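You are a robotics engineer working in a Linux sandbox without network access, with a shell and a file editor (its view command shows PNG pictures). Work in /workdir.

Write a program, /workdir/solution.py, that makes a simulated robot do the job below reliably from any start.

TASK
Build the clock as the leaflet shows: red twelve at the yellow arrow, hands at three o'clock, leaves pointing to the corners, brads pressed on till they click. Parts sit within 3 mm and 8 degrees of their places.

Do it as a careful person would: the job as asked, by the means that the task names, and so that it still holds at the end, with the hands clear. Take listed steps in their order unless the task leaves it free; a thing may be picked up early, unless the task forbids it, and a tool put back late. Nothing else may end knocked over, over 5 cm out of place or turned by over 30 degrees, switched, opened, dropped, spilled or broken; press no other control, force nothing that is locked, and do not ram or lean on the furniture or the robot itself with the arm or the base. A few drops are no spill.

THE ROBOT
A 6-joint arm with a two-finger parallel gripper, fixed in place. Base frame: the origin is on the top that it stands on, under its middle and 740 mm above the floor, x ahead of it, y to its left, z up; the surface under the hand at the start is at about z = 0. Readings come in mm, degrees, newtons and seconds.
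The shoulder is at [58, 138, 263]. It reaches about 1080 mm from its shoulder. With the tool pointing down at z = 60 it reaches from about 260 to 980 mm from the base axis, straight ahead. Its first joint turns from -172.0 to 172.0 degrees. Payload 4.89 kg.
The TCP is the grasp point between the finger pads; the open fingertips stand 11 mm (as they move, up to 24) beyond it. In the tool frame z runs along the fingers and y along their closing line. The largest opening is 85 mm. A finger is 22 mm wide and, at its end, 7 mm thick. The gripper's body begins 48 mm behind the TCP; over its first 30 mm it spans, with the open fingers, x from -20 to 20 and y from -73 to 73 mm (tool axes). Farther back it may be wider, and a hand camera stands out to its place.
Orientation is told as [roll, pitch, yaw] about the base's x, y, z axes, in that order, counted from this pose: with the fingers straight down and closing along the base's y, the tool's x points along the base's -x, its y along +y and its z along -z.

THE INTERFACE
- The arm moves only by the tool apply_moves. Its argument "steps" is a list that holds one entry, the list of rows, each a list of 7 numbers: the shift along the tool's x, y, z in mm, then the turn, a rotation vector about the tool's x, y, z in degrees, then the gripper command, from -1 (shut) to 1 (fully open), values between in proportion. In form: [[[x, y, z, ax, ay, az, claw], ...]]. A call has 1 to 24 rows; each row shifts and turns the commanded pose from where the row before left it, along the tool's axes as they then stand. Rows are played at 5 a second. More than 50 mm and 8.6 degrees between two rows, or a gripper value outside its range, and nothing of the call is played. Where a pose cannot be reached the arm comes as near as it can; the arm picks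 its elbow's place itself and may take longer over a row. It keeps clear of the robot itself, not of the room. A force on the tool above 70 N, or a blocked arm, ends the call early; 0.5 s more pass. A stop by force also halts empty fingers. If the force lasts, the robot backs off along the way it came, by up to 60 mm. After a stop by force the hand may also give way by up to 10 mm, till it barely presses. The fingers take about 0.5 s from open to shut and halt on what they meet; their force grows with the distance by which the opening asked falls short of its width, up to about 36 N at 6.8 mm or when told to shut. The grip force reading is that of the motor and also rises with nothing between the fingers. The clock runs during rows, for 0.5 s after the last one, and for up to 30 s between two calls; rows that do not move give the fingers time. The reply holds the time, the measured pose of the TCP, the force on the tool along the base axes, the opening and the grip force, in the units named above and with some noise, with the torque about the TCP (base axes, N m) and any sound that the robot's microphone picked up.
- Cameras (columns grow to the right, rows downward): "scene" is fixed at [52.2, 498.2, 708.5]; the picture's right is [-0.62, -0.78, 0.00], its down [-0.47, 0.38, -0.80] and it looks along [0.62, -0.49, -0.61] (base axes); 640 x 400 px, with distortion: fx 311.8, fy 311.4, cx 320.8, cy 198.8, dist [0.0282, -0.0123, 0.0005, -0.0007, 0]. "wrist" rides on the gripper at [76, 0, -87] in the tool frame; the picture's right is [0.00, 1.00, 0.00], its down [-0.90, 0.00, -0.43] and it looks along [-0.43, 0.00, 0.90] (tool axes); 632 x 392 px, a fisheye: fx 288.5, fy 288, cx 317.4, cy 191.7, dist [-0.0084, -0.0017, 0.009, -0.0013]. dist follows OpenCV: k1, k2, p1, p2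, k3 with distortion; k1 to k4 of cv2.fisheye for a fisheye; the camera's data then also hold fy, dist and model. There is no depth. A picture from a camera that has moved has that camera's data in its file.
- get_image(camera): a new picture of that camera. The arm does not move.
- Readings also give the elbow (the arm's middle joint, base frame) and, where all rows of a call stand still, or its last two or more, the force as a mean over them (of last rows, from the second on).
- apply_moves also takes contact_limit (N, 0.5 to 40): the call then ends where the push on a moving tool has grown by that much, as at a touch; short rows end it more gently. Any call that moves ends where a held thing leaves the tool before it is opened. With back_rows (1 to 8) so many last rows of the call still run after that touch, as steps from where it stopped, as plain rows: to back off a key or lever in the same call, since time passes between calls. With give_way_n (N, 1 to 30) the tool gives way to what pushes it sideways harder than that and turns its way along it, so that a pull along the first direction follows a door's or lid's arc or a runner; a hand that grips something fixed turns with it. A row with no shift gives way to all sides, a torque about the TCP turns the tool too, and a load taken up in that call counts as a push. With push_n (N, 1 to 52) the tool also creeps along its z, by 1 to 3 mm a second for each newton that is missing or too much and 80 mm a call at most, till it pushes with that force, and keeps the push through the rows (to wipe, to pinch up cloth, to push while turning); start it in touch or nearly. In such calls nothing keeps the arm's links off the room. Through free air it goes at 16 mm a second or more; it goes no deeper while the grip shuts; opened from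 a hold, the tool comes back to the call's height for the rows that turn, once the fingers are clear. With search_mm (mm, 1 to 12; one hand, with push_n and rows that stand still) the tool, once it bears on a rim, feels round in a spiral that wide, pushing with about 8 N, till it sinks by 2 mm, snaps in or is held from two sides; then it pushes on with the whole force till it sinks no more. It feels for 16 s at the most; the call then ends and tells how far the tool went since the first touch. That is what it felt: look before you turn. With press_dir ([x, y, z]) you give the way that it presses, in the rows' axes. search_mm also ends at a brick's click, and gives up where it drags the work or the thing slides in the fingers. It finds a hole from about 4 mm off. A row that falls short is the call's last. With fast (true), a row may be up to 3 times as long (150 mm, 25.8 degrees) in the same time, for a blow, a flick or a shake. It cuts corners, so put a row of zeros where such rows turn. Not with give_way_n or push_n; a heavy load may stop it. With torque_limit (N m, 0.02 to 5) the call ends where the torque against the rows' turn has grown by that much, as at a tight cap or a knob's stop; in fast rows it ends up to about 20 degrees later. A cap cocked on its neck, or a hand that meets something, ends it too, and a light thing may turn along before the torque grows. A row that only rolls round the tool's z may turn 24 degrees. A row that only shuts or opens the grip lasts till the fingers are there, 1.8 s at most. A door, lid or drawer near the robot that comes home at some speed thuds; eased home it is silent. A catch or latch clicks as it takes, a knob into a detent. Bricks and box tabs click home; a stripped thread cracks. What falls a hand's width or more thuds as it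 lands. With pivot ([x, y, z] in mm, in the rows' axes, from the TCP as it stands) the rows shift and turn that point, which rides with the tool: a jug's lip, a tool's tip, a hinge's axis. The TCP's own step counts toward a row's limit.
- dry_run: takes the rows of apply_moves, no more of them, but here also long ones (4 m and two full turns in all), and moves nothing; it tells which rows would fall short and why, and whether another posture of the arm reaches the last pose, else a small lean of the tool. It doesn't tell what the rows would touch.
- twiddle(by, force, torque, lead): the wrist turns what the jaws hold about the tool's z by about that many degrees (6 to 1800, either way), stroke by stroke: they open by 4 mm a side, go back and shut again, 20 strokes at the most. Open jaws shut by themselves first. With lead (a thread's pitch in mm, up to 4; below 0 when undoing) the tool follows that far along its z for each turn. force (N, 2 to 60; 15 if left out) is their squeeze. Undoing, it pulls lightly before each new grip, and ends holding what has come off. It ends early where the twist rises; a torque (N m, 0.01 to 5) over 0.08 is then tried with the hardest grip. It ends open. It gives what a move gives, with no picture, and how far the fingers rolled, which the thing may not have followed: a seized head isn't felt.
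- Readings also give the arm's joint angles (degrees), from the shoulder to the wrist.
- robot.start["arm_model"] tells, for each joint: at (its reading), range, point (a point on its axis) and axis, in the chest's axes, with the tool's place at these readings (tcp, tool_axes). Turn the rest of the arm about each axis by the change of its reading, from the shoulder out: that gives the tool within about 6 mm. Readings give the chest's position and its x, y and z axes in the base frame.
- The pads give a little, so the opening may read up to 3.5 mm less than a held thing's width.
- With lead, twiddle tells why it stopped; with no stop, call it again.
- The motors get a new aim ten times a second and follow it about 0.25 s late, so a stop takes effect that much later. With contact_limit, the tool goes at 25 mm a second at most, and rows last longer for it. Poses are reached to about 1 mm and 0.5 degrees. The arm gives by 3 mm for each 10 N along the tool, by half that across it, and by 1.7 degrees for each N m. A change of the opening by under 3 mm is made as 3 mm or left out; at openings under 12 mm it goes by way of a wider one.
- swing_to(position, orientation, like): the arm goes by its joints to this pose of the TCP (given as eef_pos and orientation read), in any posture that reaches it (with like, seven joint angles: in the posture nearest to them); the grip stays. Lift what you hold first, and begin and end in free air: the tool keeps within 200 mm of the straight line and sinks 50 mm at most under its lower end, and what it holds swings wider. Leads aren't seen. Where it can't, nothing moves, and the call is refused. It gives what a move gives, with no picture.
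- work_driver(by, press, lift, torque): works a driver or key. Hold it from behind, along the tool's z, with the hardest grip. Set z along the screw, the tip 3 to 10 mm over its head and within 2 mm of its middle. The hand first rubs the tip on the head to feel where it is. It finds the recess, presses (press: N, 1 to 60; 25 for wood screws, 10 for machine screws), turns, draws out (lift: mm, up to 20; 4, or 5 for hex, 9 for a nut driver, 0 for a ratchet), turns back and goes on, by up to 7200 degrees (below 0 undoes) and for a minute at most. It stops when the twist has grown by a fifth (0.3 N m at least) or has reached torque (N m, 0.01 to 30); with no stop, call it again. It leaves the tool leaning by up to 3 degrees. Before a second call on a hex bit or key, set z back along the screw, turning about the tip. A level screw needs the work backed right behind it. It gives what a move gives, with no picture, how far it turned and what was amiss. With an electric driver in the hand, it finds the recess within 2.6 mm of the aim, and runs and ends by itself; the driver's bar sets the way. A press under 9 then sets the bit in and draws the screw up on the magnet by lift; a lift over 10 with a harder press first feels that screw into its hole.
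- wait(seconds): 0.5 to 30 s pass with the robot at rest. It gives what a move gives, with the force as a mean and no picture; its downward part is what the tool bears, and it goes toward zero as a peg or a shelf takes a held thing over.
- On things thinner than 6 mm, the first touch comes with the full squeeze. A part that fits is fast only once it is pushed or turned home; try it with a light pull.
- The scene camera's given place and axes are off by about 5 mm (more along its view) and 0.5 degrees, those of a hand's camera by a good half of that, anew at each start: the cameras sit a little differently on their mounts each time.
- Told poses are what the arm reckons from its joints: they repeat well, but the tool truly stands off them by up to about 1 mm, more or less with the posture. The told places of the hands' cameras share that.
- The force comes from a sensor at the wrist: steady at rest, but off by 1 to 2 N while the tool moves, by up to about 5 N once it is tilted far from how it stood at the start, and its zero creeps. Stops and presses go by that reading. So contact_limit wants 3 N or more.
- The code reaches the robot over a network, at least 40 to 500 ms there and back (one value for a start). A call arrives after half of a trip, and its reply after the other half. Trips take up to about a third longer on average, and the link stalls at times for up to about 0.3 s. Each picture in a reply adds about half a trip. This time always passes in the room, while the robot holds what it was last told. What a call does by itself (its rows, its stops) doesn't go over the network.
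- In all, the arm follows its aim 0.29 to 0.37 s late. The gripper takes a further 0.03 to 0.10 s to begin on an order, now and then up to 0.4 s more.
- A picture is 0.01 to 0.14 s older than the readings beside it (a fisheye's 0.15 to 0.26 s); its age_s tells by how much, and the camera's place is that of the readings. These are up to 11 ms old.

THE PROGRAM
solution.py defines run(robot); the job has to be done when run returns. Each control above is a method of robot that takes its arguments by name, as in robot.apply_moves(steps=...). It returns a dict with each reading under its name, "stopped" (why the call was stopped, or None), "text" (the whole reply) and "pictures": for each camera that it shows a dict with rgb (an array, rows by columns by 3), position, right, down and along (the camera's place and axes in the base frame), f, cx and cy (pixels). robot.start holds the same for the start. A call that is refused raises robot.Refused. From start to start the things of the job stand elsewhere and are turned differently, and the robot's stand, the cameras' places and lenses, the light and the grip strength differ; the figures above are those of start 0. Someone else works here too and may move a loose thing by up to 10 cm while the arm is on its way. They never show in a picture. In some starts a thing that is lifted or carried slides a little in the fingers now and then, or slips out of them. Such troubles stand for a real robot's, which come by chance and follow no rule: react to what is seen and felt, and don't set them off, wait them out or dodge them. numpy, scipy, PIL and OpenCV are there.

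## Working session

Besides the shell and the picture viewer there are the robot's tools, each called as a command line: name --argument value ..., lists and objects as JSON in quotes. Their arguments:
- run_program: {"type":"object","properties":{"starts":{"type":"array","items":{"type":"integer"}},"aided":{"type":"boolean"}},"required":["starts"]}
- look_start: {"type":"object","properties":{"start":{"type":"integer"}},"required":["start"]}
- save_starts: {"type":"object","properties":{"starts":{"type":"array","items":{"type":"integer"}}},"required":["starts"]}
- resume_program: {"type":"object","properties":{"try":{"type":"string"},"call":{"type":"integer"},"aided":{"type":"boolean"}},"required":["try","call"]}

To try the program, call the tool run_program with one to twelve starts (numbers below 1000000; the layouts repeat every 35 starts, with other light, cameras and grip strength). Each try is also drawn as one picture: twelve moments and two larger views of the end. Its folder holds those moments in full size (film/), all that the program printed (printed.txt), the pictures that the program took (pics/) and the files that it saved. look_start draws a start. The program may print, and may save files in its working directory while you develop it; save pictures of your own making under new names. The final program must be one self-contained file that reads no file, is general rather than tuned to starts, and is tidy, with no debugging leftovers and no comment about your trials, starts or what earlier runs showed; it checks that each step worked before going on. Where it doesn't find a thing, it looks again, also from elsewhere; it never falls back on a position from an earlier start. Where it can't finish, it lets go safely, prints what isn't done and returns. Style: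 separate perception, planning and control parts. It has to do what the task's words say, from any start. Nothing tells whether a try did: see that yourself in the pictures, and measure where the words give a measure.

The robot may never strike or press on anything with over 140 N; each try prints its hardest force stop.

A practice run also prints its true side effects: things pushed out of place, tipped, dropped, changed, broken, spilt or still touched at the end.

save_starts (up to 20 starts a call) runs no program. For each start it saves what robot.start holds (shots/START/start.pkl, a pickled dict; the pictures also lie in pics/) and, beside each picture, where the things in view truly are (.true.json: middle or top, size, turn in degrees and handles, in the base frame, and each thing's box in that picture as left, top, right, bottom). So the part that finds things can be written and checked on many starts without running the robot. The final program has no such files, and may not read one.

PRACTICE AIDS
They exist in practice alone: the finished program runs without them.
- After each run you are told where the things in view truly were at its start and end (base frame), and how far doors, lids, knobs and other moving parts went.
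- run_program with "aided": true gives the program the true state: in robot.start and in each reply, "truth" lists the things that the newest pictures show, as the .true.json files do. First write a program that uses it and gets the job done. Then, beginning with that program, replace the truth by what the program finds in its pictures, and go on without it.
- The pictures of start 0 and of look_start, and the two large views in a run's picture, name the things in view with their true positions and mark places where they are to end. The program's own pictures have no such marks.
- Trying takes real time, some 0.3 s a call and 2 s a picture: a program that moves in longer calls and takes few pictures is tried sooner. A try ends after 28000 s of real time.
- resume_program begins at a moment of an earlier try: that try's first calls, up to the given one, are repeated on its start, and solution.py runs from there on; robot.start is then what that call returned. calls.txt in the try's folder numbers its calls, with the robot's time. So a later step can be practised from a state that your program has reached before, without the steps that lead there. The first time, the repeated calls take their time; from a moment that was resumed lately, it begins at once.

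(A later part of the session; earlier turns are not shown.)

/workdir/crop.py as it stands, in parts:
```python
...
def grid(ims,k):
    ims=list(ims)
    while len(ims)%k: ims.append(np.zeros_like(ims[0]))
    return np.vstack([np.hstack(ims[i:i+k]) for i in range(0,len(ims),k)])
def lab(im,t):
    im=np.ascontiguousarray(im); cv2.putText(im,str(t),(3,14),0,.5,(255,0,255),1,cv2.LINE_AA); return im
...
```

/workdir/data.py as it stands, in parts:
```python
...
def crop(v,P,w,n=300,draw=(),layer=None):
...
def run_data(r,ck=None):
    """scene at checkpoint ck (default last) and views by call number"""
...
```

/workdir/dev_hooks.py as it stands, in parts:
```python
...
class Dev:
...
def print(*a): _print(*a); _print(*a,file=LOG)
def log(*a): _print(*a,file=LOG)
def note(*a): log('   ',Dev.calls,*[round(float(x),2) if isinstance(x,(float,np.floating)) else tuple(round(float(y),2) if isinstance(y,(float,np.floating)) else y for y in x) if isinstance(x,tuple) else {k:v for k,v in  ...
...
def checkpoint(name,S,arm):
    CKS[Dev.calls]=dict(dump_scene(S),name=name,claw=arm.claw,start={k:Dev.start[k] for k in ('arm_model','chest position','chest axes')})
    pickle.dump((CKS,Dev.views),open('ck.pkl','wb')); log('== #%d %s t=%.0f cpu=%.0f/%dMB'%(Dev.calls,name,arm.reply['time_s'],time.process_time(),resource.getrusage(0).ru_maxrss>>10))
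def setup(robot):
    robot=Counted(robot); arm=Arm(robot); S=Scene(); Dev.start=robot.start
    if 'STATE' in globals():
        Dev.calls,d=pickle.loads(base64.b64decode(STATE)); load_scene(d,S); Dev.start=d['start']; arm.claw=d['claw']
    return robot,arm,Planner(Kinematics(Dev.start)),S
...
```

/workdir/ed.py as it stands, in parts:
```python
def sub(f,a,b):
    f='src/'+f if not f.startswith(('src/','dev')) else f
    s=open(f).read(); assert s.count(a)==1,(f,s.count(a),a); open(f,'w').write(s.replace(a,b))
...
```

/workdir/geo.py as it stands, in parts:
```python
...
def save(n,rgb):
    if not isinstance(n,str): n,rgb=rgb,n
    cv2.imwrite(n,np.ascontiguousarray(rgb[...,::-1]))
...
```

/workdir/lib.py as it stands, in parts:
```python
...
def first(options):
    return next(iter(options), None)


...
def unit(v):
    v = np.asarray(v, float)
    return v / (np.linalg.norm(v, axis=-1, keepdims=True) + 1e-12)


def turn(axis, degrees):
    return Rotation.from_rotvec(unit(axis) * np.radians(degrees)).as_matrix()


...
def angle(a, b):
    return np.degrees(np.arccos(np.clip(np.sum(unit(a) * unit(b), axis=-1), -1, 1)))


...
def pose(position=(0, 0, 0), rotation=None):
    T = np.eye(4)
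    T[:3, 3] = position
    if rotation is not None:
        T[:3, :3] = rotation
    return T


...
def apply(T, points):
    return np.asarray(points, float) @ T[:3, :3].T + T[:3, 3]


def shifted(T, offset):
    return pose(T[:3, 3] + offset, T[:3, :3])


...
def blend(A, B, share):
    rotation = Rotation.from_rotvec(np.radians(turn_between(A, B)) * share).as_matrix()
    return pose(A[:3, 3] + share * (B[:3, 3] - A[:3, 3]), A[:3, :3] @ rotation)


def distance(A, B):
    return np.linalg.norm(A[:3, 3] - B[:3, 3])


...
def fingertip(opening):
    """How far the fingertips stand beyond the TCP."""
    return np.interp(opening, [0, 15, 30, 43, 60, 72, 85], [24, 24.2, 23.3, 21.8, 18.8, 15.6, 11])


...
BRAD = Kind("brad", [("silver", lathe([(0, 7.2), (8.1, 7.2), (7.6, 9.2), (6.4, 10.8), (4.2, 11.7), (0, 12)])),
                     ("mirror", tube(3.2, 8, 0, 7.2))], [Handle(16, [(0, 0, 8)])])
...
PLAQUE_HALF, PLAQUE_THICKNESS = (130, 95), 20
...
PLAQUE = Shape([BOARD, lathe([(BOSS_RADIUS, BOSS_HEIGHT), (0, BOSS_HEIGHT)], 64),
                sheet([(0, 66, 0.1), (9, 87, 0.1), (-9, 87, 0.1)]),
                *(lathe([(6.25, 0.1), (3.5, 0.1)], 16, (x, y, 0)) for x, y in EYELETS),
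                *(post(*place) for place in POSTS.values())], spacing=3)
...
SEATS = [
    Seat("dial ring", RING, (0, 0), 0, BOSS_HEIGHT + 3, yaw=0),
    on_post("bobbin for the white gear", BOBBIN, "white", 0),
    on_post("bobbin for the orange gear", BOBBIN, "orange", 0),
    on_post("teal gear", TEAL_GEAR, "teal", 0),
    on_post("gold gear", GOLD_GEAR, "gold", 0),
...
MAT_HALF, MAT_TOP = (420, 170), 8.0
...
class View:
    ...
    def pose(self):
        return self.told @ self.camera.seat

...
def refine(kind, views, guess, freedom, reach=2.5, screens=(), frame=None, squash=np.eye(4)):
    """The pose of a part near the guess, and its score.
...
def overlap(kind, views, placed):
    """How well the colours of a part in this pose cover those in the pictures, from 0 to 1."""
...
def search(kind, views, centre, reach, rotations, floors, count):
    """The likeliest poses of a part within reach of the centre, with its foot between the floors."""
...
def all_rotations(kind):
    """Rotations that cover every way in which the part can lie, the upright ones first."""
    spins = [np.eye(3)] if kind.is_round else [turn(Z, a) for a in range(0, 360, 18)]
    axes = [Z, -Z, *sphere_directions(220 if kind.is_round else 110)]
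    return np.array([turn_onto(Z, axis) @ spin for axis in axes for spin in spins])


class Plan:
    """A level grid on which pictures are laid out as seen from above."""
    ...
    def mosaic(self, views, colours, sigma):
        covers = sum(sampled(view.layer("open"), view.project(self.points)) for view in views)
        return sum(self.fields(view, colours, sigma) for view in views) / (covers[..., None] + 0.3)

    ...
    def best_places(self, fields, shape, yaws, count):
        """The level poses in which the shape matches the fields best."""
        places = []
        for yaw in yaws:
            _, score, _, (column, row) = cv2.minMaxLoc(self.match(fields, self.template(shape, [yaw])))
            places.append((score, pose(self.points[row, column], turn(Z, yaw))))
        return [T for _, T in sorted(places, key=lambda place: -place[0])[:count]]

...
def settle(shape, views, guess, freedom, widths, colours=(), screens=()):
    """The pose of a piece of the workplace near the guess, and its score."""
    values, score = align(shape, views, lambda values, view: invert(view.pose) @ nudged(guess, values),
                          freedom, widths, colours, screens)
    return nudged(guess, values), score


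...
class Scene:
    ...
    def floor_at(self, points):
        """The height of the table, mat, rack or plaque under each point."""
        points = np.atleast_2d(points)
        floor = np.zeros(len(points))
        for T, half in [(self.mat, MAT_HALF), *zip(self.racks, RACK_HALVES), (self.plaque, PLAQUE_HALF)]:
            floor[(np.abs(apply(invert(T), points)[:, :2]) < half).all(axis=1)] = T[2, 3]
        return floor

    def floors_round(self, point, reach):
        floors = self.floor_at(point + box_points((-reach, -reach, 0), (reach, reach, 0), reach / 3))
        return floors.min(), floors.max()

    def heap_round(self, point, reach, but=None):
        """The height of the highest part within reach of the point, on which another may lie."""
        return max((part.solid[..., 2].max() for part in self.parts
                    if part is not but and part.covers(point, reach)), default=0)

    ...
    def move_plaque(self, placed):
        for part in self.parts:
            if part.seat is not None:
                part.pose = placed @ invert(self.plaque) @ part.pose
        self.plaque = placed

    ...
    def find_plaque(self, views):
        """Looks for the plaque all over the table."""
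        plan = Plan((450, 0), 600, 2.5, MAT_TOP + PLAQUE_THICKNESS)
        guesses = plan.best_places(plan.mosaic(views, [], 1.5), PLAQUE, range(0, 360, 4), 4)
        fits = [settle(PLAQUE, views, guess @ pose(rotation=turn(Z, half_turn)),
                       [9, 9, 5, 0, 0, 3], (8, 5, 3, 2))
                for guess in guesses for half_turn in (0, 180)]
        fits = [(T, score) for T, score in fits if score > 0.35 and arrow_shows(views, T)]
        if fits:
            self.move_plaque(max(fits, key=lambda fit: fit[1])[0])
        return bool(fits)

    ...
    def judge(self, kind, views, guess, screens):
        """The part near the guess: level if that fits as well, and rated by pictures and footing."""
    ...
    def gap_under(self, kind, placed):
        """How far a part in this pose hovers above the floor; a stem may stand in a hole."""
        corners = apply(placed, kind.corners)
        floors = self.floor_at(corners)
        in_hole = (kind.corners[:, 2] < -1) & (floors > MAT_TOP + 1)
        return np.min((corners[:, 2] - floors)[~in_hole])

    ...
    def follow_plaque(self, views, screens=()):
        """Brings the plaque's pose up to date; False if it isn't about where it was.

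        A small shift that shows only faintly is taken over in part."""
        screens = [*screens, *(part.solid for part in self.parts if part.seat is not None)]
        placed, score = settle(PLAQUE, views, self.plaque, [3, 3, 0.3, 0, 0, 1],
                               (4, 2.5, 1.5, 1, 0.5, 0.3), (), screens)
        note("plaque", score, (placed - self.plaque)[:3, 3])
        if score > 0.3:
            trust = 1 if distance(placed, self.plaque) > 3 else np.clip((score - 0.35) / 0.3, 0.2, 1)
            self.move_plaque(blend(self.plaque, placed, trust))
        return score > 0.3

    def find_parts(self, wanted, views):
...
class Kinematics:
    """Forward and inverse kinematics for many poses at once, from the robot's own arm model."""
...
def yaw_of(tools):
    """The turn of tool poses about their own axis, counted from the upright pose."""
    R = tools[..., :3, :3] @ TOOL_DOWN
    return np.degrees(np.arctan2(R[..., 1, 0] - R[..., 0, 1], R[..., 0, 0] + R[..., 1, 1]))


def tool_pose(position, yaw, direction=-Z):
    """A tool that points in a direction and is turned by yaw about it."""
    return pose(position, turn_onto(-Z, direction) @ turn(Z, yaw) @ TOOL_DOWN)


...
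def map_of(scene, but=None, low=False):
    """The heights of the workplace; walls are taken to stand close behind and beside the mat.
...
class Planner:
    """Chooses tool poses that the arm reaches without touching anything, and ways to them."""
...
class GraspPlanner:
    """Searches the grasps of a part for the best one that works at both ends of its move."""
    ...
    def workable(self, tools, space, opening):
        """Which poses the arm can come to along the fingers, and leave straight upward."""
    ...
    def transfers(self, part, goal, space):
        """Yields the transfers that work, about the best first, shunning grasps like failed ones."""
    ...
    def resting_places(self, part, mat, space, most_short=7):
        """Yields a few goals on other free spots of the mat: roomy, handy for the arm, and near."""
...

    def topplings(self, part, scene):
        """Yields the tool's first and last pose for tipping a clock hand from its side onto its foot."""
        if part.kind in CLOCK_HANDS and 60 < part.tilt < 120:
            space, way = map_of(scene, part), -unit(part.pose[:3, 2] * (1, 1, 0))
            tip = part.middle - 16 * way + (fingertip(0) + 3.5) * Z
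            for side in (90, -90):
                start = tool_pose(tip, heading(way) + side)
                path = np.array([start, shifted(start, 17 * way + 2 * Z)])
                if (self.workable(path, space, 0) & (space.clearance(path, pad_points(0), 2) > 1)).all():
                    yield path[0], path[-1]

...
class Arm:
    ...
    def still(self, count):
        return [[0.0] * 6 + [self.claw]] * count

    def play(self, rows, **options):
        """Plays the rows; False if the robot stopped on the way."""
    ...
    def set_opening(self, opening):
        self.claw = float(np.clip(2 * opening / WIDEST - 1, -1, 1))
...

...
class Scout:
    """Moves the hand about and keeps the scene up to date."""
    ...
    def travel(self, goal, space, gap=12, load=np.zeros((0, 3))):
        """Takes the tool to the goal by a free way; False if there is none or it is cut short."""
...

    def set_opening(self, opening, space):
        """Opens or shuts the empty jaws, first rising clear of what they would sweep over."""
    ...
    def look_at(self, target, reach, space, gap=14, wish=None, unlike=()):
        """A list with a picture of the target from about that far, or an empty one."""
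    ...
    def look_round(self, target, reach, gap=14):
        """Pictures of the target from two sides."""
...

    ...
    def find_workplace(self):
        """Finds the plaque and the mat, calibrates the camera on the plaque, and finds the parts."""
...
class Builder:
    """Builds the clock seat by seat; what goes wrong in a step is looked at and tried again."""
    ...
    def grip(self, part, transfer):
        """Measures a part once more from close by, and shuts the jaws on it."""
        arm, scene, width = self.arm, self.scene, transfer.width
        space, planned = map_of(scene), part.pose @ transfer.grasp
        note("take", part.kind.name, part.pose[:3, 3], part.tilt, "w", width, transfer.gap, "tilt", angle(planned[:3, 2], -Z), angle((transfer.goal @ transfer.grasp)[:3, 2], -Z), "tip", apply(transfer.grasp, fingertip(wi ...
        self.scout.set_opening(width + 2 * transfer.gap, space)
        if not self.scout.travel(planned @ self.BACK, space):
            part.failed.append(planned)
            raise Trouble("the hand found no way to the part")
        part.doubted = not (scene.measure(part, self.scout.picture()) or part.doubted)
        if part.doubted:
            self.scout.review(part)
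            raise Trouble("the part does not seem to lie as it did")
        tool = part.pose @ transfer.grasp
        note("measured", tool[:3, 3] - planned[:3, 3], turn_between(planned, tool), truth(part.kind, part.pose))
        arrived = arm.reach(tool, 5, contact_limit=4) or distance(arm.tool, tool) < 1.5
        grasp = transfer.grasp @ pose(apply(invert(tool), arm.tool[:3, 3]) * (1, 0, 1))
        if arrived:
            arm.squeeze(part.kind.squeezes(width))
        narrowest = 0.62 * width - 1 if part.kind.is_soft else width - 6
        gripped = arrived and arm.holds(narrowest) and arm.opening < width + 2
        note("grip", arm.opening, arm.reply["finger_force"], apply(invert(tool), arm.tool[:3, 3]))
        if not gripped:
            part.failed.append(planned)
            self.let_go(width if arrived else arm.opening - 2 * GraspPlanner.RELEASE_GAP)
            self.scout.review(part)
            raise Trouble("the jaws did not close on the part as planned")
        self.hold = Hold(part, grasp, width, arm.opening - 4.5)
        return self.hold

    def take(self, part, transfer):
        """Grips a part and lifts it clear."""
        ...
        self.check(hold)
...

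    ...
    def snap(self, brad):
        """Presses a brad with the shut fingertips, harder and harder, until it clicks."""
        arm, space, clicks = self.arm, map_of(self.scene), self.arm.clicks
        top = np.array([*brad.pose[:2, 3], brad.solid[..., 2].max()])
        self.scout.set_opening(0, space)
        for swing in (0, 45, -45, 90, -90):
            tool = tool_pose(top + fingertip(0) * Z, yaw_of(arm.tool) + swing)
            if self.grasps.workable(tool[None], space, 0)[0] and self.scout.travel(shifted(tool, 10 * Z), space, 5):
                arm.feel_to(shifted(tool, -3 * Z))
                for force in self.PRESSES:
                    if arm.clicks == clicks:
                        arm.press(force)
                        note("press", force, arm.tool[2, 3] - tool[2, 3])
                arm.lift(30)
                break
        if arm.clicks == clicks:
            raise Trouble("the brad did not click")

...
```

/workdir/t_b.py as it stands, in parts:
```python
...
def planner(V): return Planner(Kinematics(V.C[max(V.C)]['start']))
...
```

```bash
cd /workdir && cp -r src src_v32 && python3 - <<'E'
from ed import *
sub('src/e_scene.py','''        A small shift that shows only faintly is taken over in part."""
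        screens = [*screens, *(part.solid for part in self.parts if part.seat is not None)]
        placed, score = settle(PLAQUE, views, self.plaque, [3, 3, 0.3, 0, 0, 1],
                               (4, 2.5, 1.5, 1, 0.5, 0.3), (), screens)
        note("plaque", score, (placed - self.plaque)[:3, 3])
        if score > 0.3:
            trust = 1 if distance(placed, self.plaque) > 3 else np.clip((score - 0.35) / 0.3, 0.2, 1)
            self.move_plaque(blend(self.plaque, placed, trust))
        return score > 0.3
''','''        A jump has to fit clearly better than a small shift; a faint shift is taken over in part."""
        screens = [*screens, *(part.solid for part in self.parts if part.seat is not None)]
        shift = settle(PLAQUE, views, self.plaque, [1, 1, 0, 0, 0, 0.5], (1, 0.5, 0.3), (), screens)
        jump = settle(PLAQUE, views, self.plaque, [3, 3, 0, 0, 0, 1], (4, 2.5, 1.5, 1, 0.5, 0.3),
                      (), screens)
        jumped = jump[1] > max(shift[1] + 0.06, 0.35)
        placed, score = jump if jumped else shift
        note("plaque", score, (placed - self.plaque)[:3, 3], "JUMP" * jumped)
        if score > 0.25:
            trust = 1 if jumped else np.clip((score - 0.35) / 0.3, 0.2, 1)
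            self.move_plaque(blend(self.plaque, placed, trust))
        return score > 0.25
''')
sub('src/e_scene.py','''        plan = Plan((450, 0), 600, 2.5, MAT_TOP + PLAQUE_THICKNESS)
        guesses = plan.best_places(plan.mosaic(views, [], 1.5), PLAQUE, range(0, 360, 4), 4)
        fits = [settle(PLAQUE, views, guess @ pose(rotation=turn(Z, half_turn)),
                       [9, 9, 5, 0, 0, 3], (8, 5, 3, 2))
''','''        known = self.plaque is not None
        plan = Plan((450, 0), 600, 2.5, self.plaque[2, 3] if known else MAT_TOP + PLAQUE_THICKNESS)
        guesses = plan.best_places(plan.mosaic(views, [], 1.5), PLAQUE, range(0, 360, 4), 4)
        fits = [settle(PLAQUE, views, guess @ pose(rotation=turn(Z, half_turn)),
                       [9, 9, 0 if known else 5, 0, 0, 3], (8, 5, 3, 2))
''')
sub('src/n_builder.py','else width - 6','else width - 3')
E
./build.sh; cat > t1.py <<'E'
import lib; lib.note=lambda *a:None
from data import *
S,V=run_data('050_start99',318)
C=V.C[318]; K=Kinematics(C['start']); P=Planner(K); G=GraspPlanner(P); sp=map_of(S)
for seat in SEATS[9:14]:
    top=apply(S.plaque@seat.pose,12*Z); print(seat.name,top)
    out=unit((top-K.points[0])*(1,1,0))
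    for lean in (0,6,12,18):
        ts=np.array([tool_pose(top,y,-Z-np.tan(np.radians(lean))*out)@pose(-fingertip(0)*Z) for y in range(-180,180,30)])
        print(lean,G.workable(ts,sp,0).astype(int))
E
OMP_NUM_THREADS=1 python3 t1.py; cat src/b_hand.py
```

```text
brad of the teal gear [289.91  77.29  53.22]
0 [0 0 0 0 0 0 0 0 0 0 0 0]
6 [0 0 0 0 0 0 0 0 0 0 0 0]
12 [0 1 1 1 1 1 1 1 1 1 1 1]
18 [0 1 1 1 1 1 1 1 1 1 1 1]
brad of the gold gear [362.44 160.27  52.99]
0 [0 1 1 1 1 1 1 1 1 1 1 1]
6 [0 1 1 1 1 1 1 1 1 1 1 1]
12 [0 1 1 1 1 1 1 1 1 1 1 1]
18 [0 1 1 1 1 1 1 1 1 1 1 1]
brad of the white gear [405.07 144.53  66.06]
0 [0 1 1 1 1 1 1 1 1 1 1 1]
6 [0 1 1 1 1 1 1 1 1 1 1 1]
12 [0 1 1 1 1 1 1 1 1 1 1 1]
18 [0 1 1 1 1 1 1 1 1 1 1 1]
brad of the orange gear [332.   113.41  66.12]
0 [0 1 1 1 1 1 1 1 1 1 1 1]
6 [0 1 1 1 1 1 1 1 1 1 1 1]
12 [0 1 1 1 1 1 1 1 1 1 1 1]
18 [0 1 1 1 1 1 1 1 1 1 1 1]
brad of the hands [399.56  56.34  69.84]
0 [1 1 1 1 1 1 1 1 1 1 1 1]
6 [0 1 1 1 1 1 1 1 1 1 1 1]
12 [0 1 1 1 1 1 1 1 1 1 1 1]
18 [0 1 1 1 1 1 1 1 1 1 1 1]
# ======================================================================================
# The robot's hand and stand.
# ======================================================================================

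WIDEST = 85.0
CAMERA_PLACE = np.array([76.0, 0.0, -87.0])
HAND_BODY = [((-20, -73, -95), (20, 73, -48)), ((-56, -42, -160), (42, 42, -88)),
             ((42, -20, -125), (100, 20, -78))]
STAND_PLATE = np.array([(-112, -218, 70), (150, 152, 101)])


def fingertip(opening):
    """How far the fingertips stand beyond the TCP."""
    return np.interp(opening, [0, 15, 30, 43, 60, 72, 85], [24, 24.2, 23.3, 21.8, 18.8, 15.6, 11])


def both_sides(low, high):
    return [(low, high), ((low[0], -high[1], low[2]), (high[0], -low[1], high[2]))]


def finger_links(opening):
    half, tip = opening / 2, fingertip(opening)
    return (both_sides((-14, half, tip - 58), (14, half + 28, tip - 38))
            + both_sides((-20, half, tip - 75), (20, min(73, half + 48), tip - 52)))


def hand_boxes(opening):
    """What the hand covers in its own camera's picture."""
    half, tip = opening / 2, fingertip(opening)
    return (both_sides((-11.5, half - 0.5, tip - 38), (11.5, half + 9, tip + 0.8))
            + both_sides((-20, half - 2, -90), (20, half + 42, tip - 33))
            + [((-22, -40, -100), (24, 40, -46))])


def hand_triangles(opening):
    return np.concatenate([box(*part) for part in hand_boxes(opening)])


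def stand_triangles():
    """The plate that the arm stands on, its shoulder and the camera mast."""
    return np.concatenate([box(STAND_PLATE[0] * (1, 1, 0), STAND_PLATE[1]),
                           lathe([(70, 0), (70, 330), (0, 330)], at=(60, 0, 0)),
                           lathe([(52, 0), (52, 900), (0, 900)], at=(-100, -165, 0))])
```

```bash
cd /workdir && python3 - <<'E'
from ed import *
sub('src/n_builder.py','''        for swing in (0, 45, -45, 90, -90):
            tool = tool_pose(top + fingertip(0) * Z, yaw_of(arm.tool) + swing)
            if self.grasps.workable(tool[None], space, 0)[0] and self.scout.travel(shifted(tool, 10 * Z), space, 5):
''','''        for tool in self.grasps.pressings(top, yaw_of(arm.tool), space):
            if self.scout.travel(shifted(tool, 10 * Z), space, 5):
''')
sub('src/i_grasps.py','''    def topplings(self''','''    def pressings(self, point, yaw, space):
        """Tool poses with the shut fingertips on a point: the upright ones first, then leaning ones."""
        outward = unit((point - self.planner.kinematics.points[0]) * (1, 1, 0))
        tools = np.array([tool_pose(point, yaw + swing, -Z - lean * outward)
                          for lean in (0, 0.1, 0.2, 0.3, -0.15, -0.3, 0.4)
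                          for swing in (0, 45, -45, 90, -90)]) @ pose(-fingertip(0) * Z)
        return tools[self.workable(tools, space, 0)]

    def topplings(self''')
E
./build.sh; cat > t1.py <<'E'
import lib; lib.note=lambda *a:None
from data import *
S,V=run_data('050_start85',473)
ims=[]
for ns,c in (((563,567),(603,128,16)),((626,629),None),((632,636),None),((528,531),(565,114,34))):
    vs=[V[n] for n in ns]
    if c is None: c=apply(S.plaque,turn(Z,-58)@(0,51,16))
    c=np.array(c,float); kind=BRAD; screens=S.screens(c)
    low,high=S.floors_round(c,12); floors=(low,max(high,S.heap_round(c,4)))
    rot=all_rotations(kind); tilts=angle(rot[:,:,2],Z)
    print(ns,c,floors)
    res=[]
    for group,count in ((tilts<1,2),(tilts>179,1),(tilts<181,4),(abs(tilts-90)<10,3)):
        for g in search(kind,vs,c,11,rot[group],floors,count):
            pl,sc=refine(kind,vs,g,[3,3,3,12,12,12],2.5,screens)
            p=S.judge(kind,vs,g,screens); res.append(p)
            print(apply(g,kind.middle),round(angle(g[:3,2],Z)),'->',round(angle(pl[:3,2],Z)),round(sc,2),round(overlap(kind,vs,pl),2),'|',p.middle,round(p.tilt),round(p.quality,2),round(S.gap_under(kind,p.pose),1))
    for p in (max(res,key=lambda p:p.quality),res[-3]):
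        ims+=[lab(crop(v,c,44,300,[(BRAD,p.pose)]),f'{p.tilt:.0f} {p.quality:.2f}') for v in vs]
save('v/a.png',grid(ims,4))
E
OMP_NUM_THREADS=1 python3 t1.py
```

```text
(563, 567) [603. 128.  16.] (np.float64(8.0), np.float64(8.0))
[605.5 129.   15. ] 0 -> 27 0.21 0.5 | [603.44 128.79  17.33] 0 0.8 3.3
[604. 129.  15.] 180 -> 169 0.16 0.14 | [605.03 128.65  22.69] 180 0.17 8.7
[604. 129.  17.] 23 -> 33 0.2 0.49 | [604.79 129.74  16.07] 33 0.69 -1.3
[605.5 130.5  17. ] 12 -> 32 0.2 0.5 | [605.08 130.11  14.76] 32 0.7 -2.6
[604. 129.  19.] 30 -> 34 0.23 0.52 | [604.35 130.09  16.06] 34 0.75 -1.4
[607.  130.5  17. ] 36 -> 29 0.24 0.51 | [604.67 130.65  14.65] 29 0.75 -2.5
[608.5  132.    17.09] 86 -> 75 0.2 0.42 | [607.62 130.53  16.63] 75 0.62 -0.7
[605.5  129.    17.09] 94 -> 95 0.16 0.34 | [605.43 130.12  15.38] 95 0.51 -0.8
[608.5  132.    17.09] 83 -> 86 0.2 0.42 | [607.74 132.43  16.71] 86 0.62 0.3
(626, 629) [399.47 113.06  43.85] (np.float64(27.85517606998684), np.float64(36.90690503602193))
[395.97 109.56  40.86] 0 -> 21 0.24 0.36 | [396.82 109.58  41.57] 0 0.53 7.7
[397.47 108.06  40.86] 180 -> 158 0.24 0.04 | [396.7  109.45  39.2 ] 158 0.24 4.5
[397.47 108.06  42.86] 29 -> 25 0.28 0.36 | [396.99 109.41  41.11] 25 0.6 4.4
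[398.97 109.56  42.86] 44 -> 33 0.29 0.35 | [397.86 109.52  42.25] 33 0.58 5.0
[397.47 108.06  46.86] 26 -> 45 0.28 0.36 | [397.7  107.84  42.4 ] 45 0.59 4.6
[397.47 108.06  44.86] 21 -> 30 0.25 0.38 | [397.14 109.63  42.66] 30 0.55 5.6
[392.97 109.56  36.95] 99 -> 114 0.27 0.12 | [393.8  110.37  37.2 ] 114 0.39 1.1
[397.47 108.06  42.95] 86 -> 77 0.25 0.3 | [398.22 110.11  41.17] 77 0.52 4.2
[395.97 109.56  42.95] 89 -> 89 0.34 0.19 | [398.31 109.84  43.47] 89 0.39 7.4
(632, 636) [399.47 113.06  43.85] (np.float64(27.85517606998684), np.float64(36.90690503602193))
[395.97 109.56  42.86] 0 -> 10 0.25 0.36 | [400.08 110.86  44.89] 0 0.39 11.0
[404.97 123.06  42.86] 180 -> 143 0.18 0.05 | [404.66 124.64  41.76] 143 0.13 6.2
[406.47 123.06  46.86] 23 -> 30 0.26 0.29 | [405.42 126.18  42.03] 30 0.49 5.0
[406.47 123.06  44.86] 132 -> 124 0.23 0.11 | [405.57 126.05  42.28] 124 0.24 6.3
[406.47 123.06  46.86] 25 -> 28 0.24 0.28 | [405.82 126.04  42.16] 28 0.45 5.2
[404.97 123.06  46.86] 73 -> 85 0.23 0.13 | [405.52 124.22  45.89] 85 0.17 9.5
[403.47 123.06  44.95] 84 -> 86 0.23 0.13 | [405.22 125.33  44.57] 86 0.2 8.3
[395.97 109.56  42.95] 89 -> 89 0.33 0.18 | [397.84 109.92  42.81] 89 0.4 6.8
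[404.97 123.06  44.95] 82 -> 46 0.22 0.26 | [406.03 126.24  41.72] 46 0.45 3.9
(528, 531) [565. 114.  34.] (np.float64(8.0), np.float64(27.85517606998684))
[566.  110.5  33. ] 0 -> 35 0.53 0.74 | [565.84 114.76  33.86] 180 0.85 0.0
[566. 112.  33.] 180 -> 151 0.31 0.26 | [565.84 114.82  33.86] 180 0.85 0.0
[566.  113.5  35. ] 26 -> 37 0.54 0.74 | [565.84 114.87  33.86] 180 0.85 0.0
[566.  113.5  37. ] 51 -> 37 0.52 0.73 | [565.84 114.87  33.86] 180 0.85 0.0
[566. 115.  37.] 16 -> 36 0.54 0.73 | [565.64 114.88  33.86] 180 0.85 0.0
[567.5 113.5  37. ] 44 -> 36 0.54 0.73 | [565.71 114.9   33.86] 180 0.85 0.0
[567.5  113.5   37.09] 81 -> 77 0.33 0.74 | [565.71 114.9   33.86] 180 0.85 0.0
[567.5  113.5   37.09] 97 -> 95 0.24 0.36 | [565.71 114.9   33.86] 180 0.85 0.0
[567.5  115.    37.09] 96 -> 81 0.31 0.73 | [565.69 114.88  33.86] 180 0.85 0.0
```

View /workdir/v/a.png

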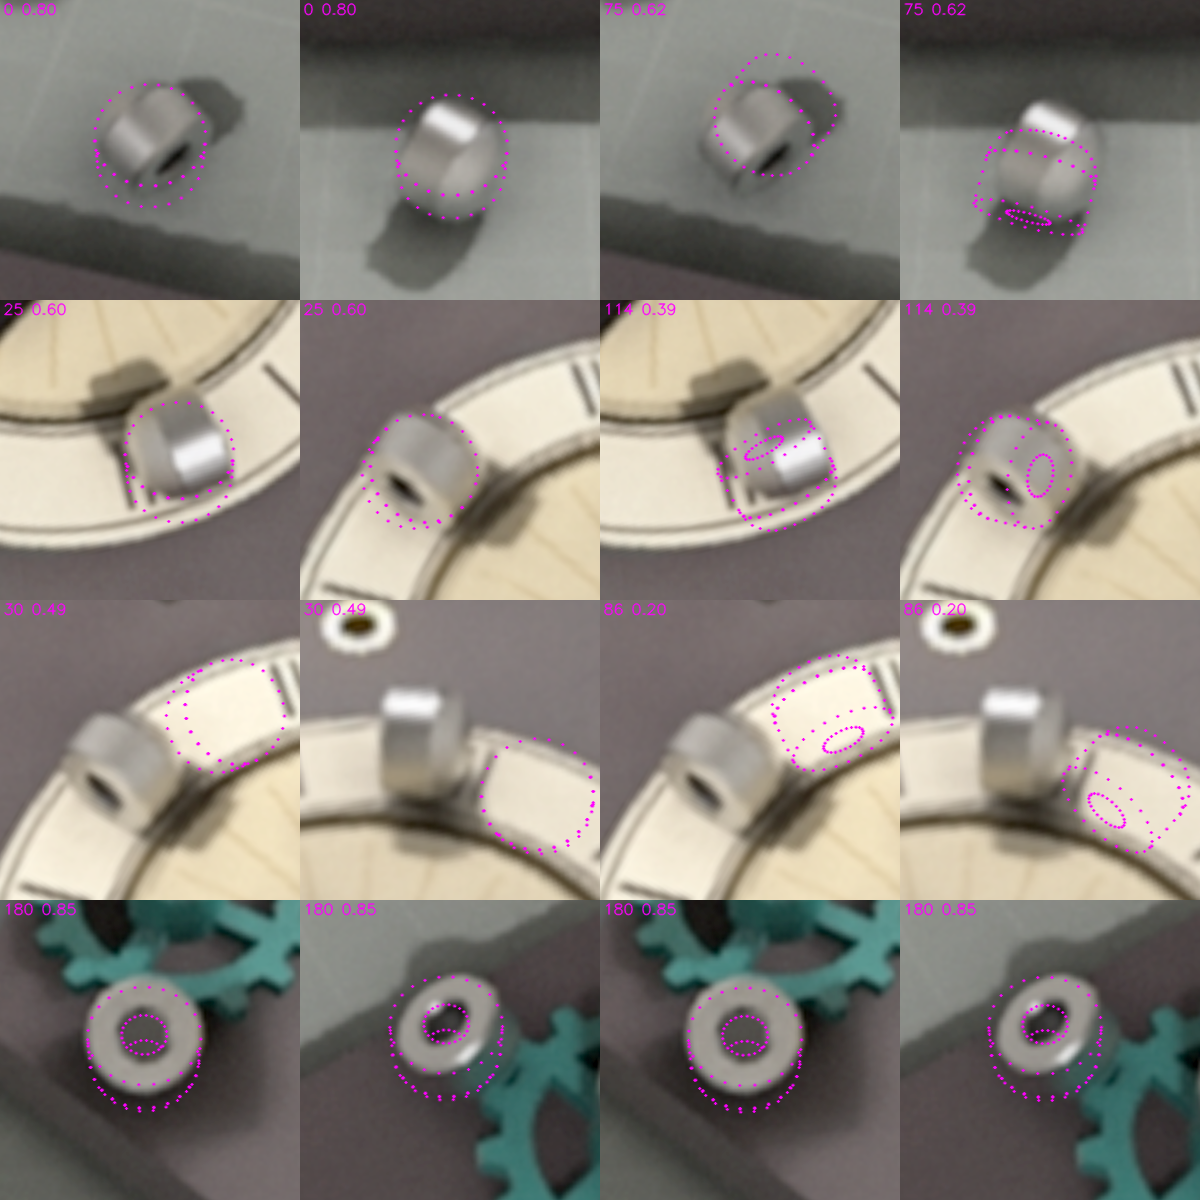

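```bash
cd /workdir && cat mk.py; ls; cat dev_head.py dev_common.py 2>/dev/null | head -120; cat src/a_geometry.py
```

```text
# mk.py dev_file [run checkpoint [call]]
import sys,subprocess,pickle,base64
files=['dev_hooks.py']
if len(sys.argv)>2:
    C,_=pickle.load(open(f'runs/{sys.argv[2]}/ck.pkl','rb')); n=int(sys.argv[3])
    open('dev_state.py','w').write('STATE=%r\n'%base64.b64encode(pickle.dumps((int(sys.argv[-1]),C[n]))).decode()); files.append('dev_state.py')
subprocess.run(['./build.sh',*files,sys.argv[1]])
build.sh
cal1.py
crop.py
data.py
dev_collect.py
dev_fan.py
dev_head.py
dev_hooks.py
dev_orbit.py
dev_run.py
dev_state.py
dev_state_io.py
dev_x.py
dev_y.py
e1.py
e2.py
e3.py
e4.py
e5.py
ed.py
eng.py
final.py
geo.py
lg.py
lib.py
lib_old.py
mini.py
miss.py
mk.py
nc.sh
pics
runs
shots
sl.py
solution.py
src
src_v24
src_v26
src_v27
src_v28
src_v29
src_v30
src_v31
src_v32
start0
synth.py
t.py
t1.py
t2.py
t3.py
t4.py
t5.py
t6.py
t_a.py
t_b.py
t_c.py
t_fl.py
t_fl2.py
t_fl3.py
t_g.py
t_h.py
t_mc.py
t_o.py
t_pl.py
t_pl2.py
t_plan.py
t_r.py
t_ring.py
t_s.py
t_survey.py
tl.py
v
import pickle,time
def truth_of(r):
    T=r.get('truth') or []; return T['things'] if isinstance(T,dict) else T
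def run(robot):
    arm=Arm(robot); K=Kinematics(robot.start); P=Planner(K); out=[]
    T=truth_of(robot.start)
    ring=[t for t in T if t['name'].startswith('cream')][0]; plq=[t for t in T if t['name'].startswith('clock')][0]
    M=pose((0,0,0),turn(Z,ring['yaw']-40)); M[:3,3]=np.array([*ring['centre'][:2],0])-235*M[:3,0]-10*M[:3,1]
    S=HeightMap(); S.add(stand_triangles()); S.add(apply(M,box((-500,-200,0),(500,300,45))))
    S.add(apply(pose([*plq['centre'][:2],0],turn(Z,plq['yaw'])),box((-130,-95,0),(130,95,63))))
    for k in range(16): S.add(apply(M,box((-220,210+10*k,0),(220,380,17.3*(k+1)))))
    S.add(apply(M,box((-900,430,0),(900,900,2000))))
    def pic(name):
        r=robot.get_image(camera='wrist'); out.append((name,r['pictures']['wrist'],arm.tool,arm.opening))
    def go(G):
        w=P.route(arm.tool,G,S,85,25)
        if w is None: print('no route',G[:3,3].round()); return False
        if not arm.move(w): print('stopped',arm.stopped)
        e=distance(arm.tool,G)
        if e>4: print('off',G[:3,3].round(),round(e,1),turn_between(arm.tool,G).round(1),arm.reply['joint angles'])
        return True
    def view(name,target,reach,wish=None,unlike=()):
        for n,G in enumerate(P.viewpoint(np.array(target,float),reach,S,85,15,arm.tool,wish,unlike)):
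            if go(G): pic(name); return
            if n>3: break
        print('no view',name,target)
import contextlib
import functools
import itertools

import cv2
import numpy as np
from scipy import ndimage, sparse
from scipy.spatial.transform import Rotation

# ======================================================================================
# Geometry.  Lengths are in mm, angles in degrees, poses are 4 x 4 matrices.
# ======================================================================================

X, Y, Z = np.eye(3)
TOOL_DOWN = np.diag([-1.0, 1.0, -1.0])


def first(options):
    return next(iter(options), None)


def batches(array, size):
    return np.array_split(array, len(array) // size + 1)


def unit(v):
    v = np.asarray(v, float)
    return v / (np.linalg.norm(v, axis=-1, keepdims=True) + 1e-12)


def turn(axis, degrees):
    return Rotation.from_rotvec(unit(axis) * np.radians(degrees)).as_matrix()


def turn_onto(a, b):
    """The smallest rotation that takes direction a to direction b."""
    axis = np.cross(a, b)
    if np.linalg.norm(axis) < 1e-9:
        axis = np.cross(a, X if abs(unit(a)[0]) < 0.9 else Y)
    return turn(axis, angle(a, b))


def angle(a, b):
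    return np.degrees(np.arccos(np.clip(np.sum(unit(a) * unit(b), axis=-1), -1, 1)))


def heading(v):
    return np.degrees(np.arctan2(v[1], v[0]))


def wrap(degrees):
    return (degrees + 180) % 360 - 180


def pose(position=(0, 0, 0), rotation=None):
    T = np.eye(4)
    T[:3, 3] = position
    if rotation is not None:
        T[:3, :3] = rotation
    return T


def spins(degrees):
    return np.array([pose(rotation=turn(Z, a)) for a in degrees])


def turns_about(point, degrees):
    return pose(point) @ spins(degrees) @ pose(-point)


def invert(T):
    return pose(-T[:3, :3].T @ T[:3, 3], T[:3, :3].T)


def apply(T, points):
    return np.asarray(points, float) @ T[:3, :3].T + T[:3, 3]


def shifted(T, offset):
    return pose(T[:3, 3] + offset, T[:3, :3])


def nudged(T, change):
    """T shifted by change[:3] and turned about its own origin by the vector change[3:]."""
    return pose(T[:3, 3] + change[:3],
                Rotation.from_rotvec(np.radians(change[3:6])).as_matrix() @ T[:3, :3])


def turn_between(A, B):
    """The rotation vector, in A's axes, that leads from pose A to pose B."""
    return np.degrees(Rotation.from_matrix(A[:3, :3].T @ B[:3, :3]).as_rotvec())


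def blend(A, B, share):
    rotation = Rotation.from_rotvec(np.radians(turn_between(A, B)) * share).as_matrix()
    return pose(A[:3, 3] + share * (B[:3, 3] - A[:3, 3]), A[:3, :3] @ rotation)


def distance(A, B):
    return np.linalg.norm(A[:3, 3] - B[:3, 3])


def sphere_directions(count):
    height = 1 - 2 * (np.arange(count) + 0.5) / count
    around = np.arange(count) * np.pi * (3 - np.sqrt(5))
    radius = np.sqrt(1 - height ** 2)
    return np.stack([radius * np.cos(around), radius * np.sin(around), height], axis=1)


# ======================================================================================
# Shapes: triangle meshes that can tell which of their edges a camera sees.
# ======================================================================================

def lathe(profile, sides=24, at=(0, 0, 0)):
    """Triangles of a body of revolution; the (radius, height) profile runs bottom to top."""
    around = np.linspace(0, 2 * np.pi, sides + 1)
    stretch = 2 / (1 + np.cos(np.pi / sides))
    rings = [np.stack([stretch * r * np.cos(around), stretch * r * np.sin(around),
                       np.full(sides + 1, float(h))], axis=1) for r, h in profile]
    triangles = []
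    for low, high in zip(rings, rings[1:]):
        triangles += [np.stack([low[:-1], low[1:], high[1:]], axis=1),
                      np.stack([low[:-1], high[1:], high[:-1]], axis=1)]
    return np.concatenate(triangles) + at


def sheet(corners):
    """Triangles of a flat polygon that is star-shaped about its mean, corners anticlockwise."""
    corners = np.asarray(corners, float)
    middle = np.broadcast_to(corners.mean(axis=0), corners.shape)
    return np.stack([middle, corners, np.roll(corners, -1, axis=0)], axis=1)


def prism(outline, bottom, top):
    low = np.array([(x, y, bottom) for x, y in outline], float)
    high = low + (top - bottom) * Z
    next_low, next_high = np.roll(low, -1, axis=0), np.roll(high, -1, axis=0)
    return np.concatenate([sheet(high), sheet(low[::-1]),
                           np.stack([low, next_low, next_high], axis=1),
                           np.stack([low, next_high, high], axis=1)])


def box(low, high):
    return prism([(low[0], low[1]), (high[0], low[1]), (high[0], high[1]), (low[0], high[1])],
                 low[2], high[2])


def box_points(low, high, spacing):
    ticks = [np.linspace(a, b, 2 + int((b - a) / spacing)) for a, b in zip(low, high)]
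    points = np.stack(np.meshgrid(*ticks), axis=-1).reshape(-1, 3)
    return points[(np.isclose(points, low) | np.isclose(points, high)).any(axis=1)]


def hidden_behind(triangles, eye, points, slack=0.6):
    """Which points have one of the triangles between them and the eye."""
    a, b, c = (triangles[:, k] - eye for k in range(3))
    volume = np.einsum("ij,ij->i", a, np.cross(b, c))
    sides = np.stack([np.cross(b, c), np.cross(c, a), np.cross(a, b)])
    sides = (sides / np.where(np.abs(volume) < 1e-6, np.inf, volume)[:, None]).astype(np.float32)
    rays = (points - eye).astype(np.float32)
    hidden = []
    for batch in batches(rays, 100):
        u, v, w = (batch @ side.T for side in sides)
        beyond = 1 + slack / np.linalg.norm(batch, axis=1, keepdims=True)
        hidden.append(((u > 0) & (v > 0) & (w > 0) & (u + v + w > beyond)).any(axis=1))
    return np.concatenate(hidden)


class Shape:
    """A mesh made of pieces, with points spread along its edges."""

    CREASE = 50
    DIRECTIONS = sphere_directions(300)

    def __init__(self, pieces, spacing=1.6):
        pieces = [self._without_slivers(piece) for piece in pieces]
        self.triangles = np.concatenate(pieces)
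        self.owner = np.concatenate([np.full(len(piece), k) for k, piece in enumerate(pieces)])
        self._outlines = {}
        samples = [self._edge_samples(piece, spacing) for piece in pieces]
        self.points, self.tangents, self.left, self.right, self.inward, self.lengths = (
            np.concatenate(column) for column in zip(*samples))
        self.piece = np.concatenate([np.full(len(s[0]), k) for k, s in enumerate(samples)])
        self.crease = angle(self.left, self.right) > self.CREASE
        self.vertices = np.unique(self.triangles.reshape(-1, 3).round(2), axis=0)

    @staticmethod
    def _normals(triangles):
        return unit(np.cross(triangles[:, 1] - triangles[:, 0], triangles[:, 2] - triangles[:, 0]))

    @classmethod
    def _without_slivers(cls, triangles):
        return triangles[np.linalg.norm(cls._normals(triangles), axis=1) > 0.5]

    @classmethod
    def _edge_samples(cls, triangles, spacing):
        edges = {}
        for triangle, normal in zip(triangles.round(4) + 0.0, cls._normals(triangles)):
            for k in range(3):
                ends = tuple(sorted([tuple(triangle[k]), tuple(triangle[k - 1])]))
                edges.setdefault(ends, []).append((normal, triangle[k - 2]))
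        rows = []
        for ends, faces in edges.items():
            a, b = np.array(ends)
            left, right = faces[0][0], faces[1][0] if len(faces) > 1 else -faces[0][0]
            if left @ right > 0.9995:
                continue
            length = np.linalg.norm(b - a)
            count = max(1, round(length / spacing))
            inward = unit(-left - right if left @ right > -0.999 else faces[0][1] - (a + b) / 2)
            rows += [(a + (b - a) * (k + 0.5) / count, (b - a) / length, left, right, inward,
                      length / count) for k in range(count)]
        return [np.array(column) for column in zip(*rows)]

    def visible_edges(self, eye):
        """Indices of the edge samples that show from the eye, and which are on a contour."""
        sight = eye - self.points
        left = np.einsum("ij,ij->i", self.left, sight) > 0
        right = np.einsum("ij,ij->i", self.right, sight) > 0
        contour = left != right
        index = np.flatnonzero(contour | (self.crease & left))
        index = index[~hidden_behind(self.triangles, eye, self.points[index])]
        return index, contour[index]

    def edges_from(self, direction):
        """As visible_edges, for the nearest of a fixed set of directions."""
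        nearest = np.argmax(self.DIRECTIONS @ direction)
        if nearest not in self._outlines:
            self._outlines[nearest] = self.visible_edges(200 * self.DIRECTIONS[nearest])
        return self._outlines[nearest]
```

```bash
cd /workdir && cat dev_hooks.py dev_state_io.py build.sh final.py src/z_run.py
```

```text
import pickle, base64, time, resource
np.set_printoptions(suppress=True, linewidth=170, precision=2)
class Dev:
    calls=0; views=[]; start=None; verbose=False; truth=None
LOG=open('log.txt','w',buffering=1)
_print=print
def print(*a): _print(*a); _print(*a,file=LOG)
def log(*a): _print(*a,file=LOG)
def note(*a): log('   ',Dev.calls,*[round(float(x),2) if isinstance(x,(float,np.floating)) else tuple(round(float(y),2) if isinstance(y,(float,np.floating)) else y for y in x) if isinstance(x,tuple) else {k:v for k,v in x.items() if k not in BORING} if isinstance(x,dict) else x for x in a])
BORING=('stopped','text','time_s','eef_pos','orientation','force','ft_torque','opening','finger_force','joint angles','elbow','chest position','chest axes','pictures','truth','mean force','stops so far',"joints allow a turn about the tool's z of")
class Counted:
    def __init__(self, robot):
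        self._r=robot; self.start=robot.start; self.Refused=robot.Refused
    def __getattr__(self, name):
        f=getattr(self._r,name)
        def call(**k):
            Dev.calls+=1; r=f(**k)
            if r.get('truth'): Dev.truth=r['truth']['things'] if isinstance(r['truth'],dict) else r['truth']
            if name=='dry_run':
                if 'would fall short' in r: log('   #%d dry'%Dev.calls,r['would fall short'][:110])
            elif name!='get_image':
                extra={a:str(b)[:150] for a,b in r.items() if a not in BORING and 'as much as was asked' not in str(b)}
                if Dev.verbose or extra:
                    log('   #%d'%Dev.calls,{a:b for a,b in k.items() if a not in('steps','press_dir')} or '',r['eef_pos'],'F',r['force'],'op',r['opening'],r['finger_force'],extra or r['stopped'] or '')
            return r
        return call
_picture=Arm.picture
def picture(self,camera):
    v=_picture(self,camera); Dev.views.append((Dev.calls,v.tool,v.opening)); v.number=Dev.calls; return v
Arm.picture=picture
def dump_scene(S):
    return dict(plaque=S.plaque,mat=S.mat,leaflet=S.leaflet,racks=S.racks,seat=S.camera.seat,chroma=S.camera.mat_chroma,
        parts=[(p.kind.name,p.pose,p.quality,p.seat and p.seat.name) for p in S.parts])
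def load_scene(d,S):
    S.plaque,S.mat,S.leaflet,S.racks,S.camera.seat,S.camera.mat_chroma=(d[k] for k in ('plaque','mat','leaflet','racks','seat','chroma'))
    KK={k.name:k for k in KINDS}; SS={s.name:s for s in SEATS}; S.parts=[]
    for n,p,q,s in d['parts']:
        S.parts.append(Part(KK[n],p,q)); S.parts[-1].seat=SS.get(s)
    return S
CKS={}
def checkpoint(name,S,arm):
    CKS[Dev.calls]=dict(dump_scene(S),name=name,claw=arm.claw,start={k:Dev.start[k] for k in ('arm_model','chest position','chest axes')})
    pickle.dump((CKS,Dev.views),open('ck.pkl','wb')); log('== #%d %s t=%.0f cpu=%.0f/%dMB'%(Dev.calls,name,arm.reply['time_s'],time.process_time(),resource.getrusage(0).ru_maxrss>>10))
def setup(robot):
    robot=Counted(robot); arm=Arm(robot); S=Scene(); Dev.start=robot.start
    if 'STATE' in globals():
        Dev.calls,d=pickle.loads(base64.b64decode(STATE)); load_scene(d,S); Dev.start=d['start']; arm.claw=d['claw']
    return robot,arm,Planner(Kinematics(Dev.start)),S
TN={'dial ring':'cream','hour hand':'short','minute hand':'long','bobbin':'wooden','brad':'silver','leaf sprig':'green'}
def truth(kind,placed,tool=None):
    if not Dev.truth: return ''
    w=kind.name.split(); c=apply(placed,(kind.corners.min(0)+kind.corners.max(0))/2)
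    T=[t for t in Dev.truth if t['name'].split()[0]==TN.get(kind.name,w[0])]
    if not T: return 'T:none'
    t=min(T,key=lambda t:np.linalg.norm(t['centre']-c)); d=t['centre']-c
    if tool is not None: d=d@tool[:3,:3]
    return 'T:%s yaw%+.1f tilt %d/%.0f'%(d.round(1),0 if kind.is_round and kind is not RING else wrap(t['yaw']-heading(placed[:3,0])),t['tilt'],angle(placed[:3,2],Z))
from lib import *
def load_scene(d,S):
    S.plaque,S.mat,S.leaflet,S.racks,S.camera.seat,S.camera.mat_chroma=(d[k] for k in ('plaque','mat','leaflet','racks','seat','chroma'))
    KK={k.name:k for k in KINDS}; SS={s.name:s for s in SEATS}; S.parts=[]
    for n,p,q,s in d['parts']:
        S.parts.append(Part(KK[n],p,q)); S.parts[-1].seat=SS.get(s)
    return S
#!/bin/bash
# usage: build.sh [extra dev file]   -> solution.py
cd /workdir
python3 - "$@" <<'P'
import glob,sys
parts=[open(f).read().strip('\n') for f in sorted(glob.glob('src/[a-z]_*.py'))]
lib='\n\n\n'.join(parts)+'\n'
open('lib.py','w').write(lib)
open('solution.py','w').write(lib+''.join('\n\n'+open(f).read() for f in sys.argv[1:]))
P
# builds the tidy solution.py: the sources without their note(...) lines
import glob,re
parts=[]
for f in sorted(glob.glob('src/[a-z]_*.py')):
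    parts.append('\n'.join(l for l in open(f).read().strip('\n').split('\n') if not re.match(r'\s*note\(',l)))
s='\n\n\n'.join(parts)+'\n'
assert 'note(' not in s and 'truth' not in s
open('solution.py','w').write(s); compile(s,'solution.py','exec'); print(len(s.split('\n')),'lines')
def run(robot):
    scout = Scout(Arm(robot), Planner(Kinematics(robot.start)), Scene())
    builder = Builder(scout)
    try:
        scout.find_workplace()
        builder.build()
        print("The clock is built.")
    except (Trouble, robot.Refused) as trouble:
        left = ", ".join(seat.name for seat in builder.vacant()) or "nothing"
        print(f"Not finished: {trouble}. Still to be put in place: {left}.")
    builder.withdraw()
```

```bash
cd /workdir && cat > dev_drop.py <<'E'
def run(robot):
    robot,arm,P,S=setup(robot); scout=Scout(arm,P,S); B=Builder(scout)
    scout.find_workplace(); rng=np.random.default_rng(int(S.plaque[0,3]*100)); out=[]
    arm.play(arm.still(1)); checkpoint('begin',S,arm)
    brads=[p for p in S.parts if p.kind is BRAD]; gone=[]
    for k,p in enumerate(brads):
        try:
            space=map_of(S,p)
            tr=first(t for g in B.grasps.resting_places(p,S.mat,space) for t in B.grasps.transfers(p,g,space))
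            hold=B.take(p,tr); goal=tr.goal.copy()
            if k in (1,3): goal[:3,3]=apply(S.plaque,(rng.uniform(-90,90),rng.uniform(-60,60),0))
            tool=shifted(goal,rng.uniform(35,60)*Z)@hold.grasp
            tool=tool@pose(rotation=turn(Y,rng.choice([-45,-30,30,45])))
            if not scout.travel(tool,space,9): log('no travel')
            spot=apply(arm.tool,20*Z); S.parts.remove(p); B.hold=None
            arm.set_opening(40); arm.play(arm.still(8))
            far=scout.look_round(np.array([*spot[:2],MAT_TOP]),230,35)
            known=[q.middle for q in S.parts if q.kind is BRAD]+gone
            T=[t for t in Dev.truth if t['name'].startswith('silver') and all(np.linalg.norm(t['centre']-q)>8 for q in known)]
            target=np.array(T[0]['centre'] if T else [*spot[:2],S.floor_at(spot)[0]+8],float); near=[]
            for az in (0,90,180,270):
                near+=scout.look_at(target,139,map_of(S),14,-Z+0.8*turn(Z,az)@X)
                T=[t for t in Dev.truth if t['name'].startswith('silver') and all(np.linalg.norm(t['centre']-q)>8 for q in known)] or T
                if T: target=np.array(T[0]['centre'],float)
            gone.append(target); log('drop',k,spot,T[:1])
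            out.append(dict(spot=spot,truth=T[:1],far=[v.number for v in far],near=[v.number for v in near]))
            arm.play(arm.still(1)); checkpoint('drop',S,arm); out[-1]['ck']=Dev.calls
            pickle.dump(out,open('drops.pkl','wb'))
        except Trouble as t: log(t)
E
python3 mk.py dev_drop.py
```

```text
(no output)
```

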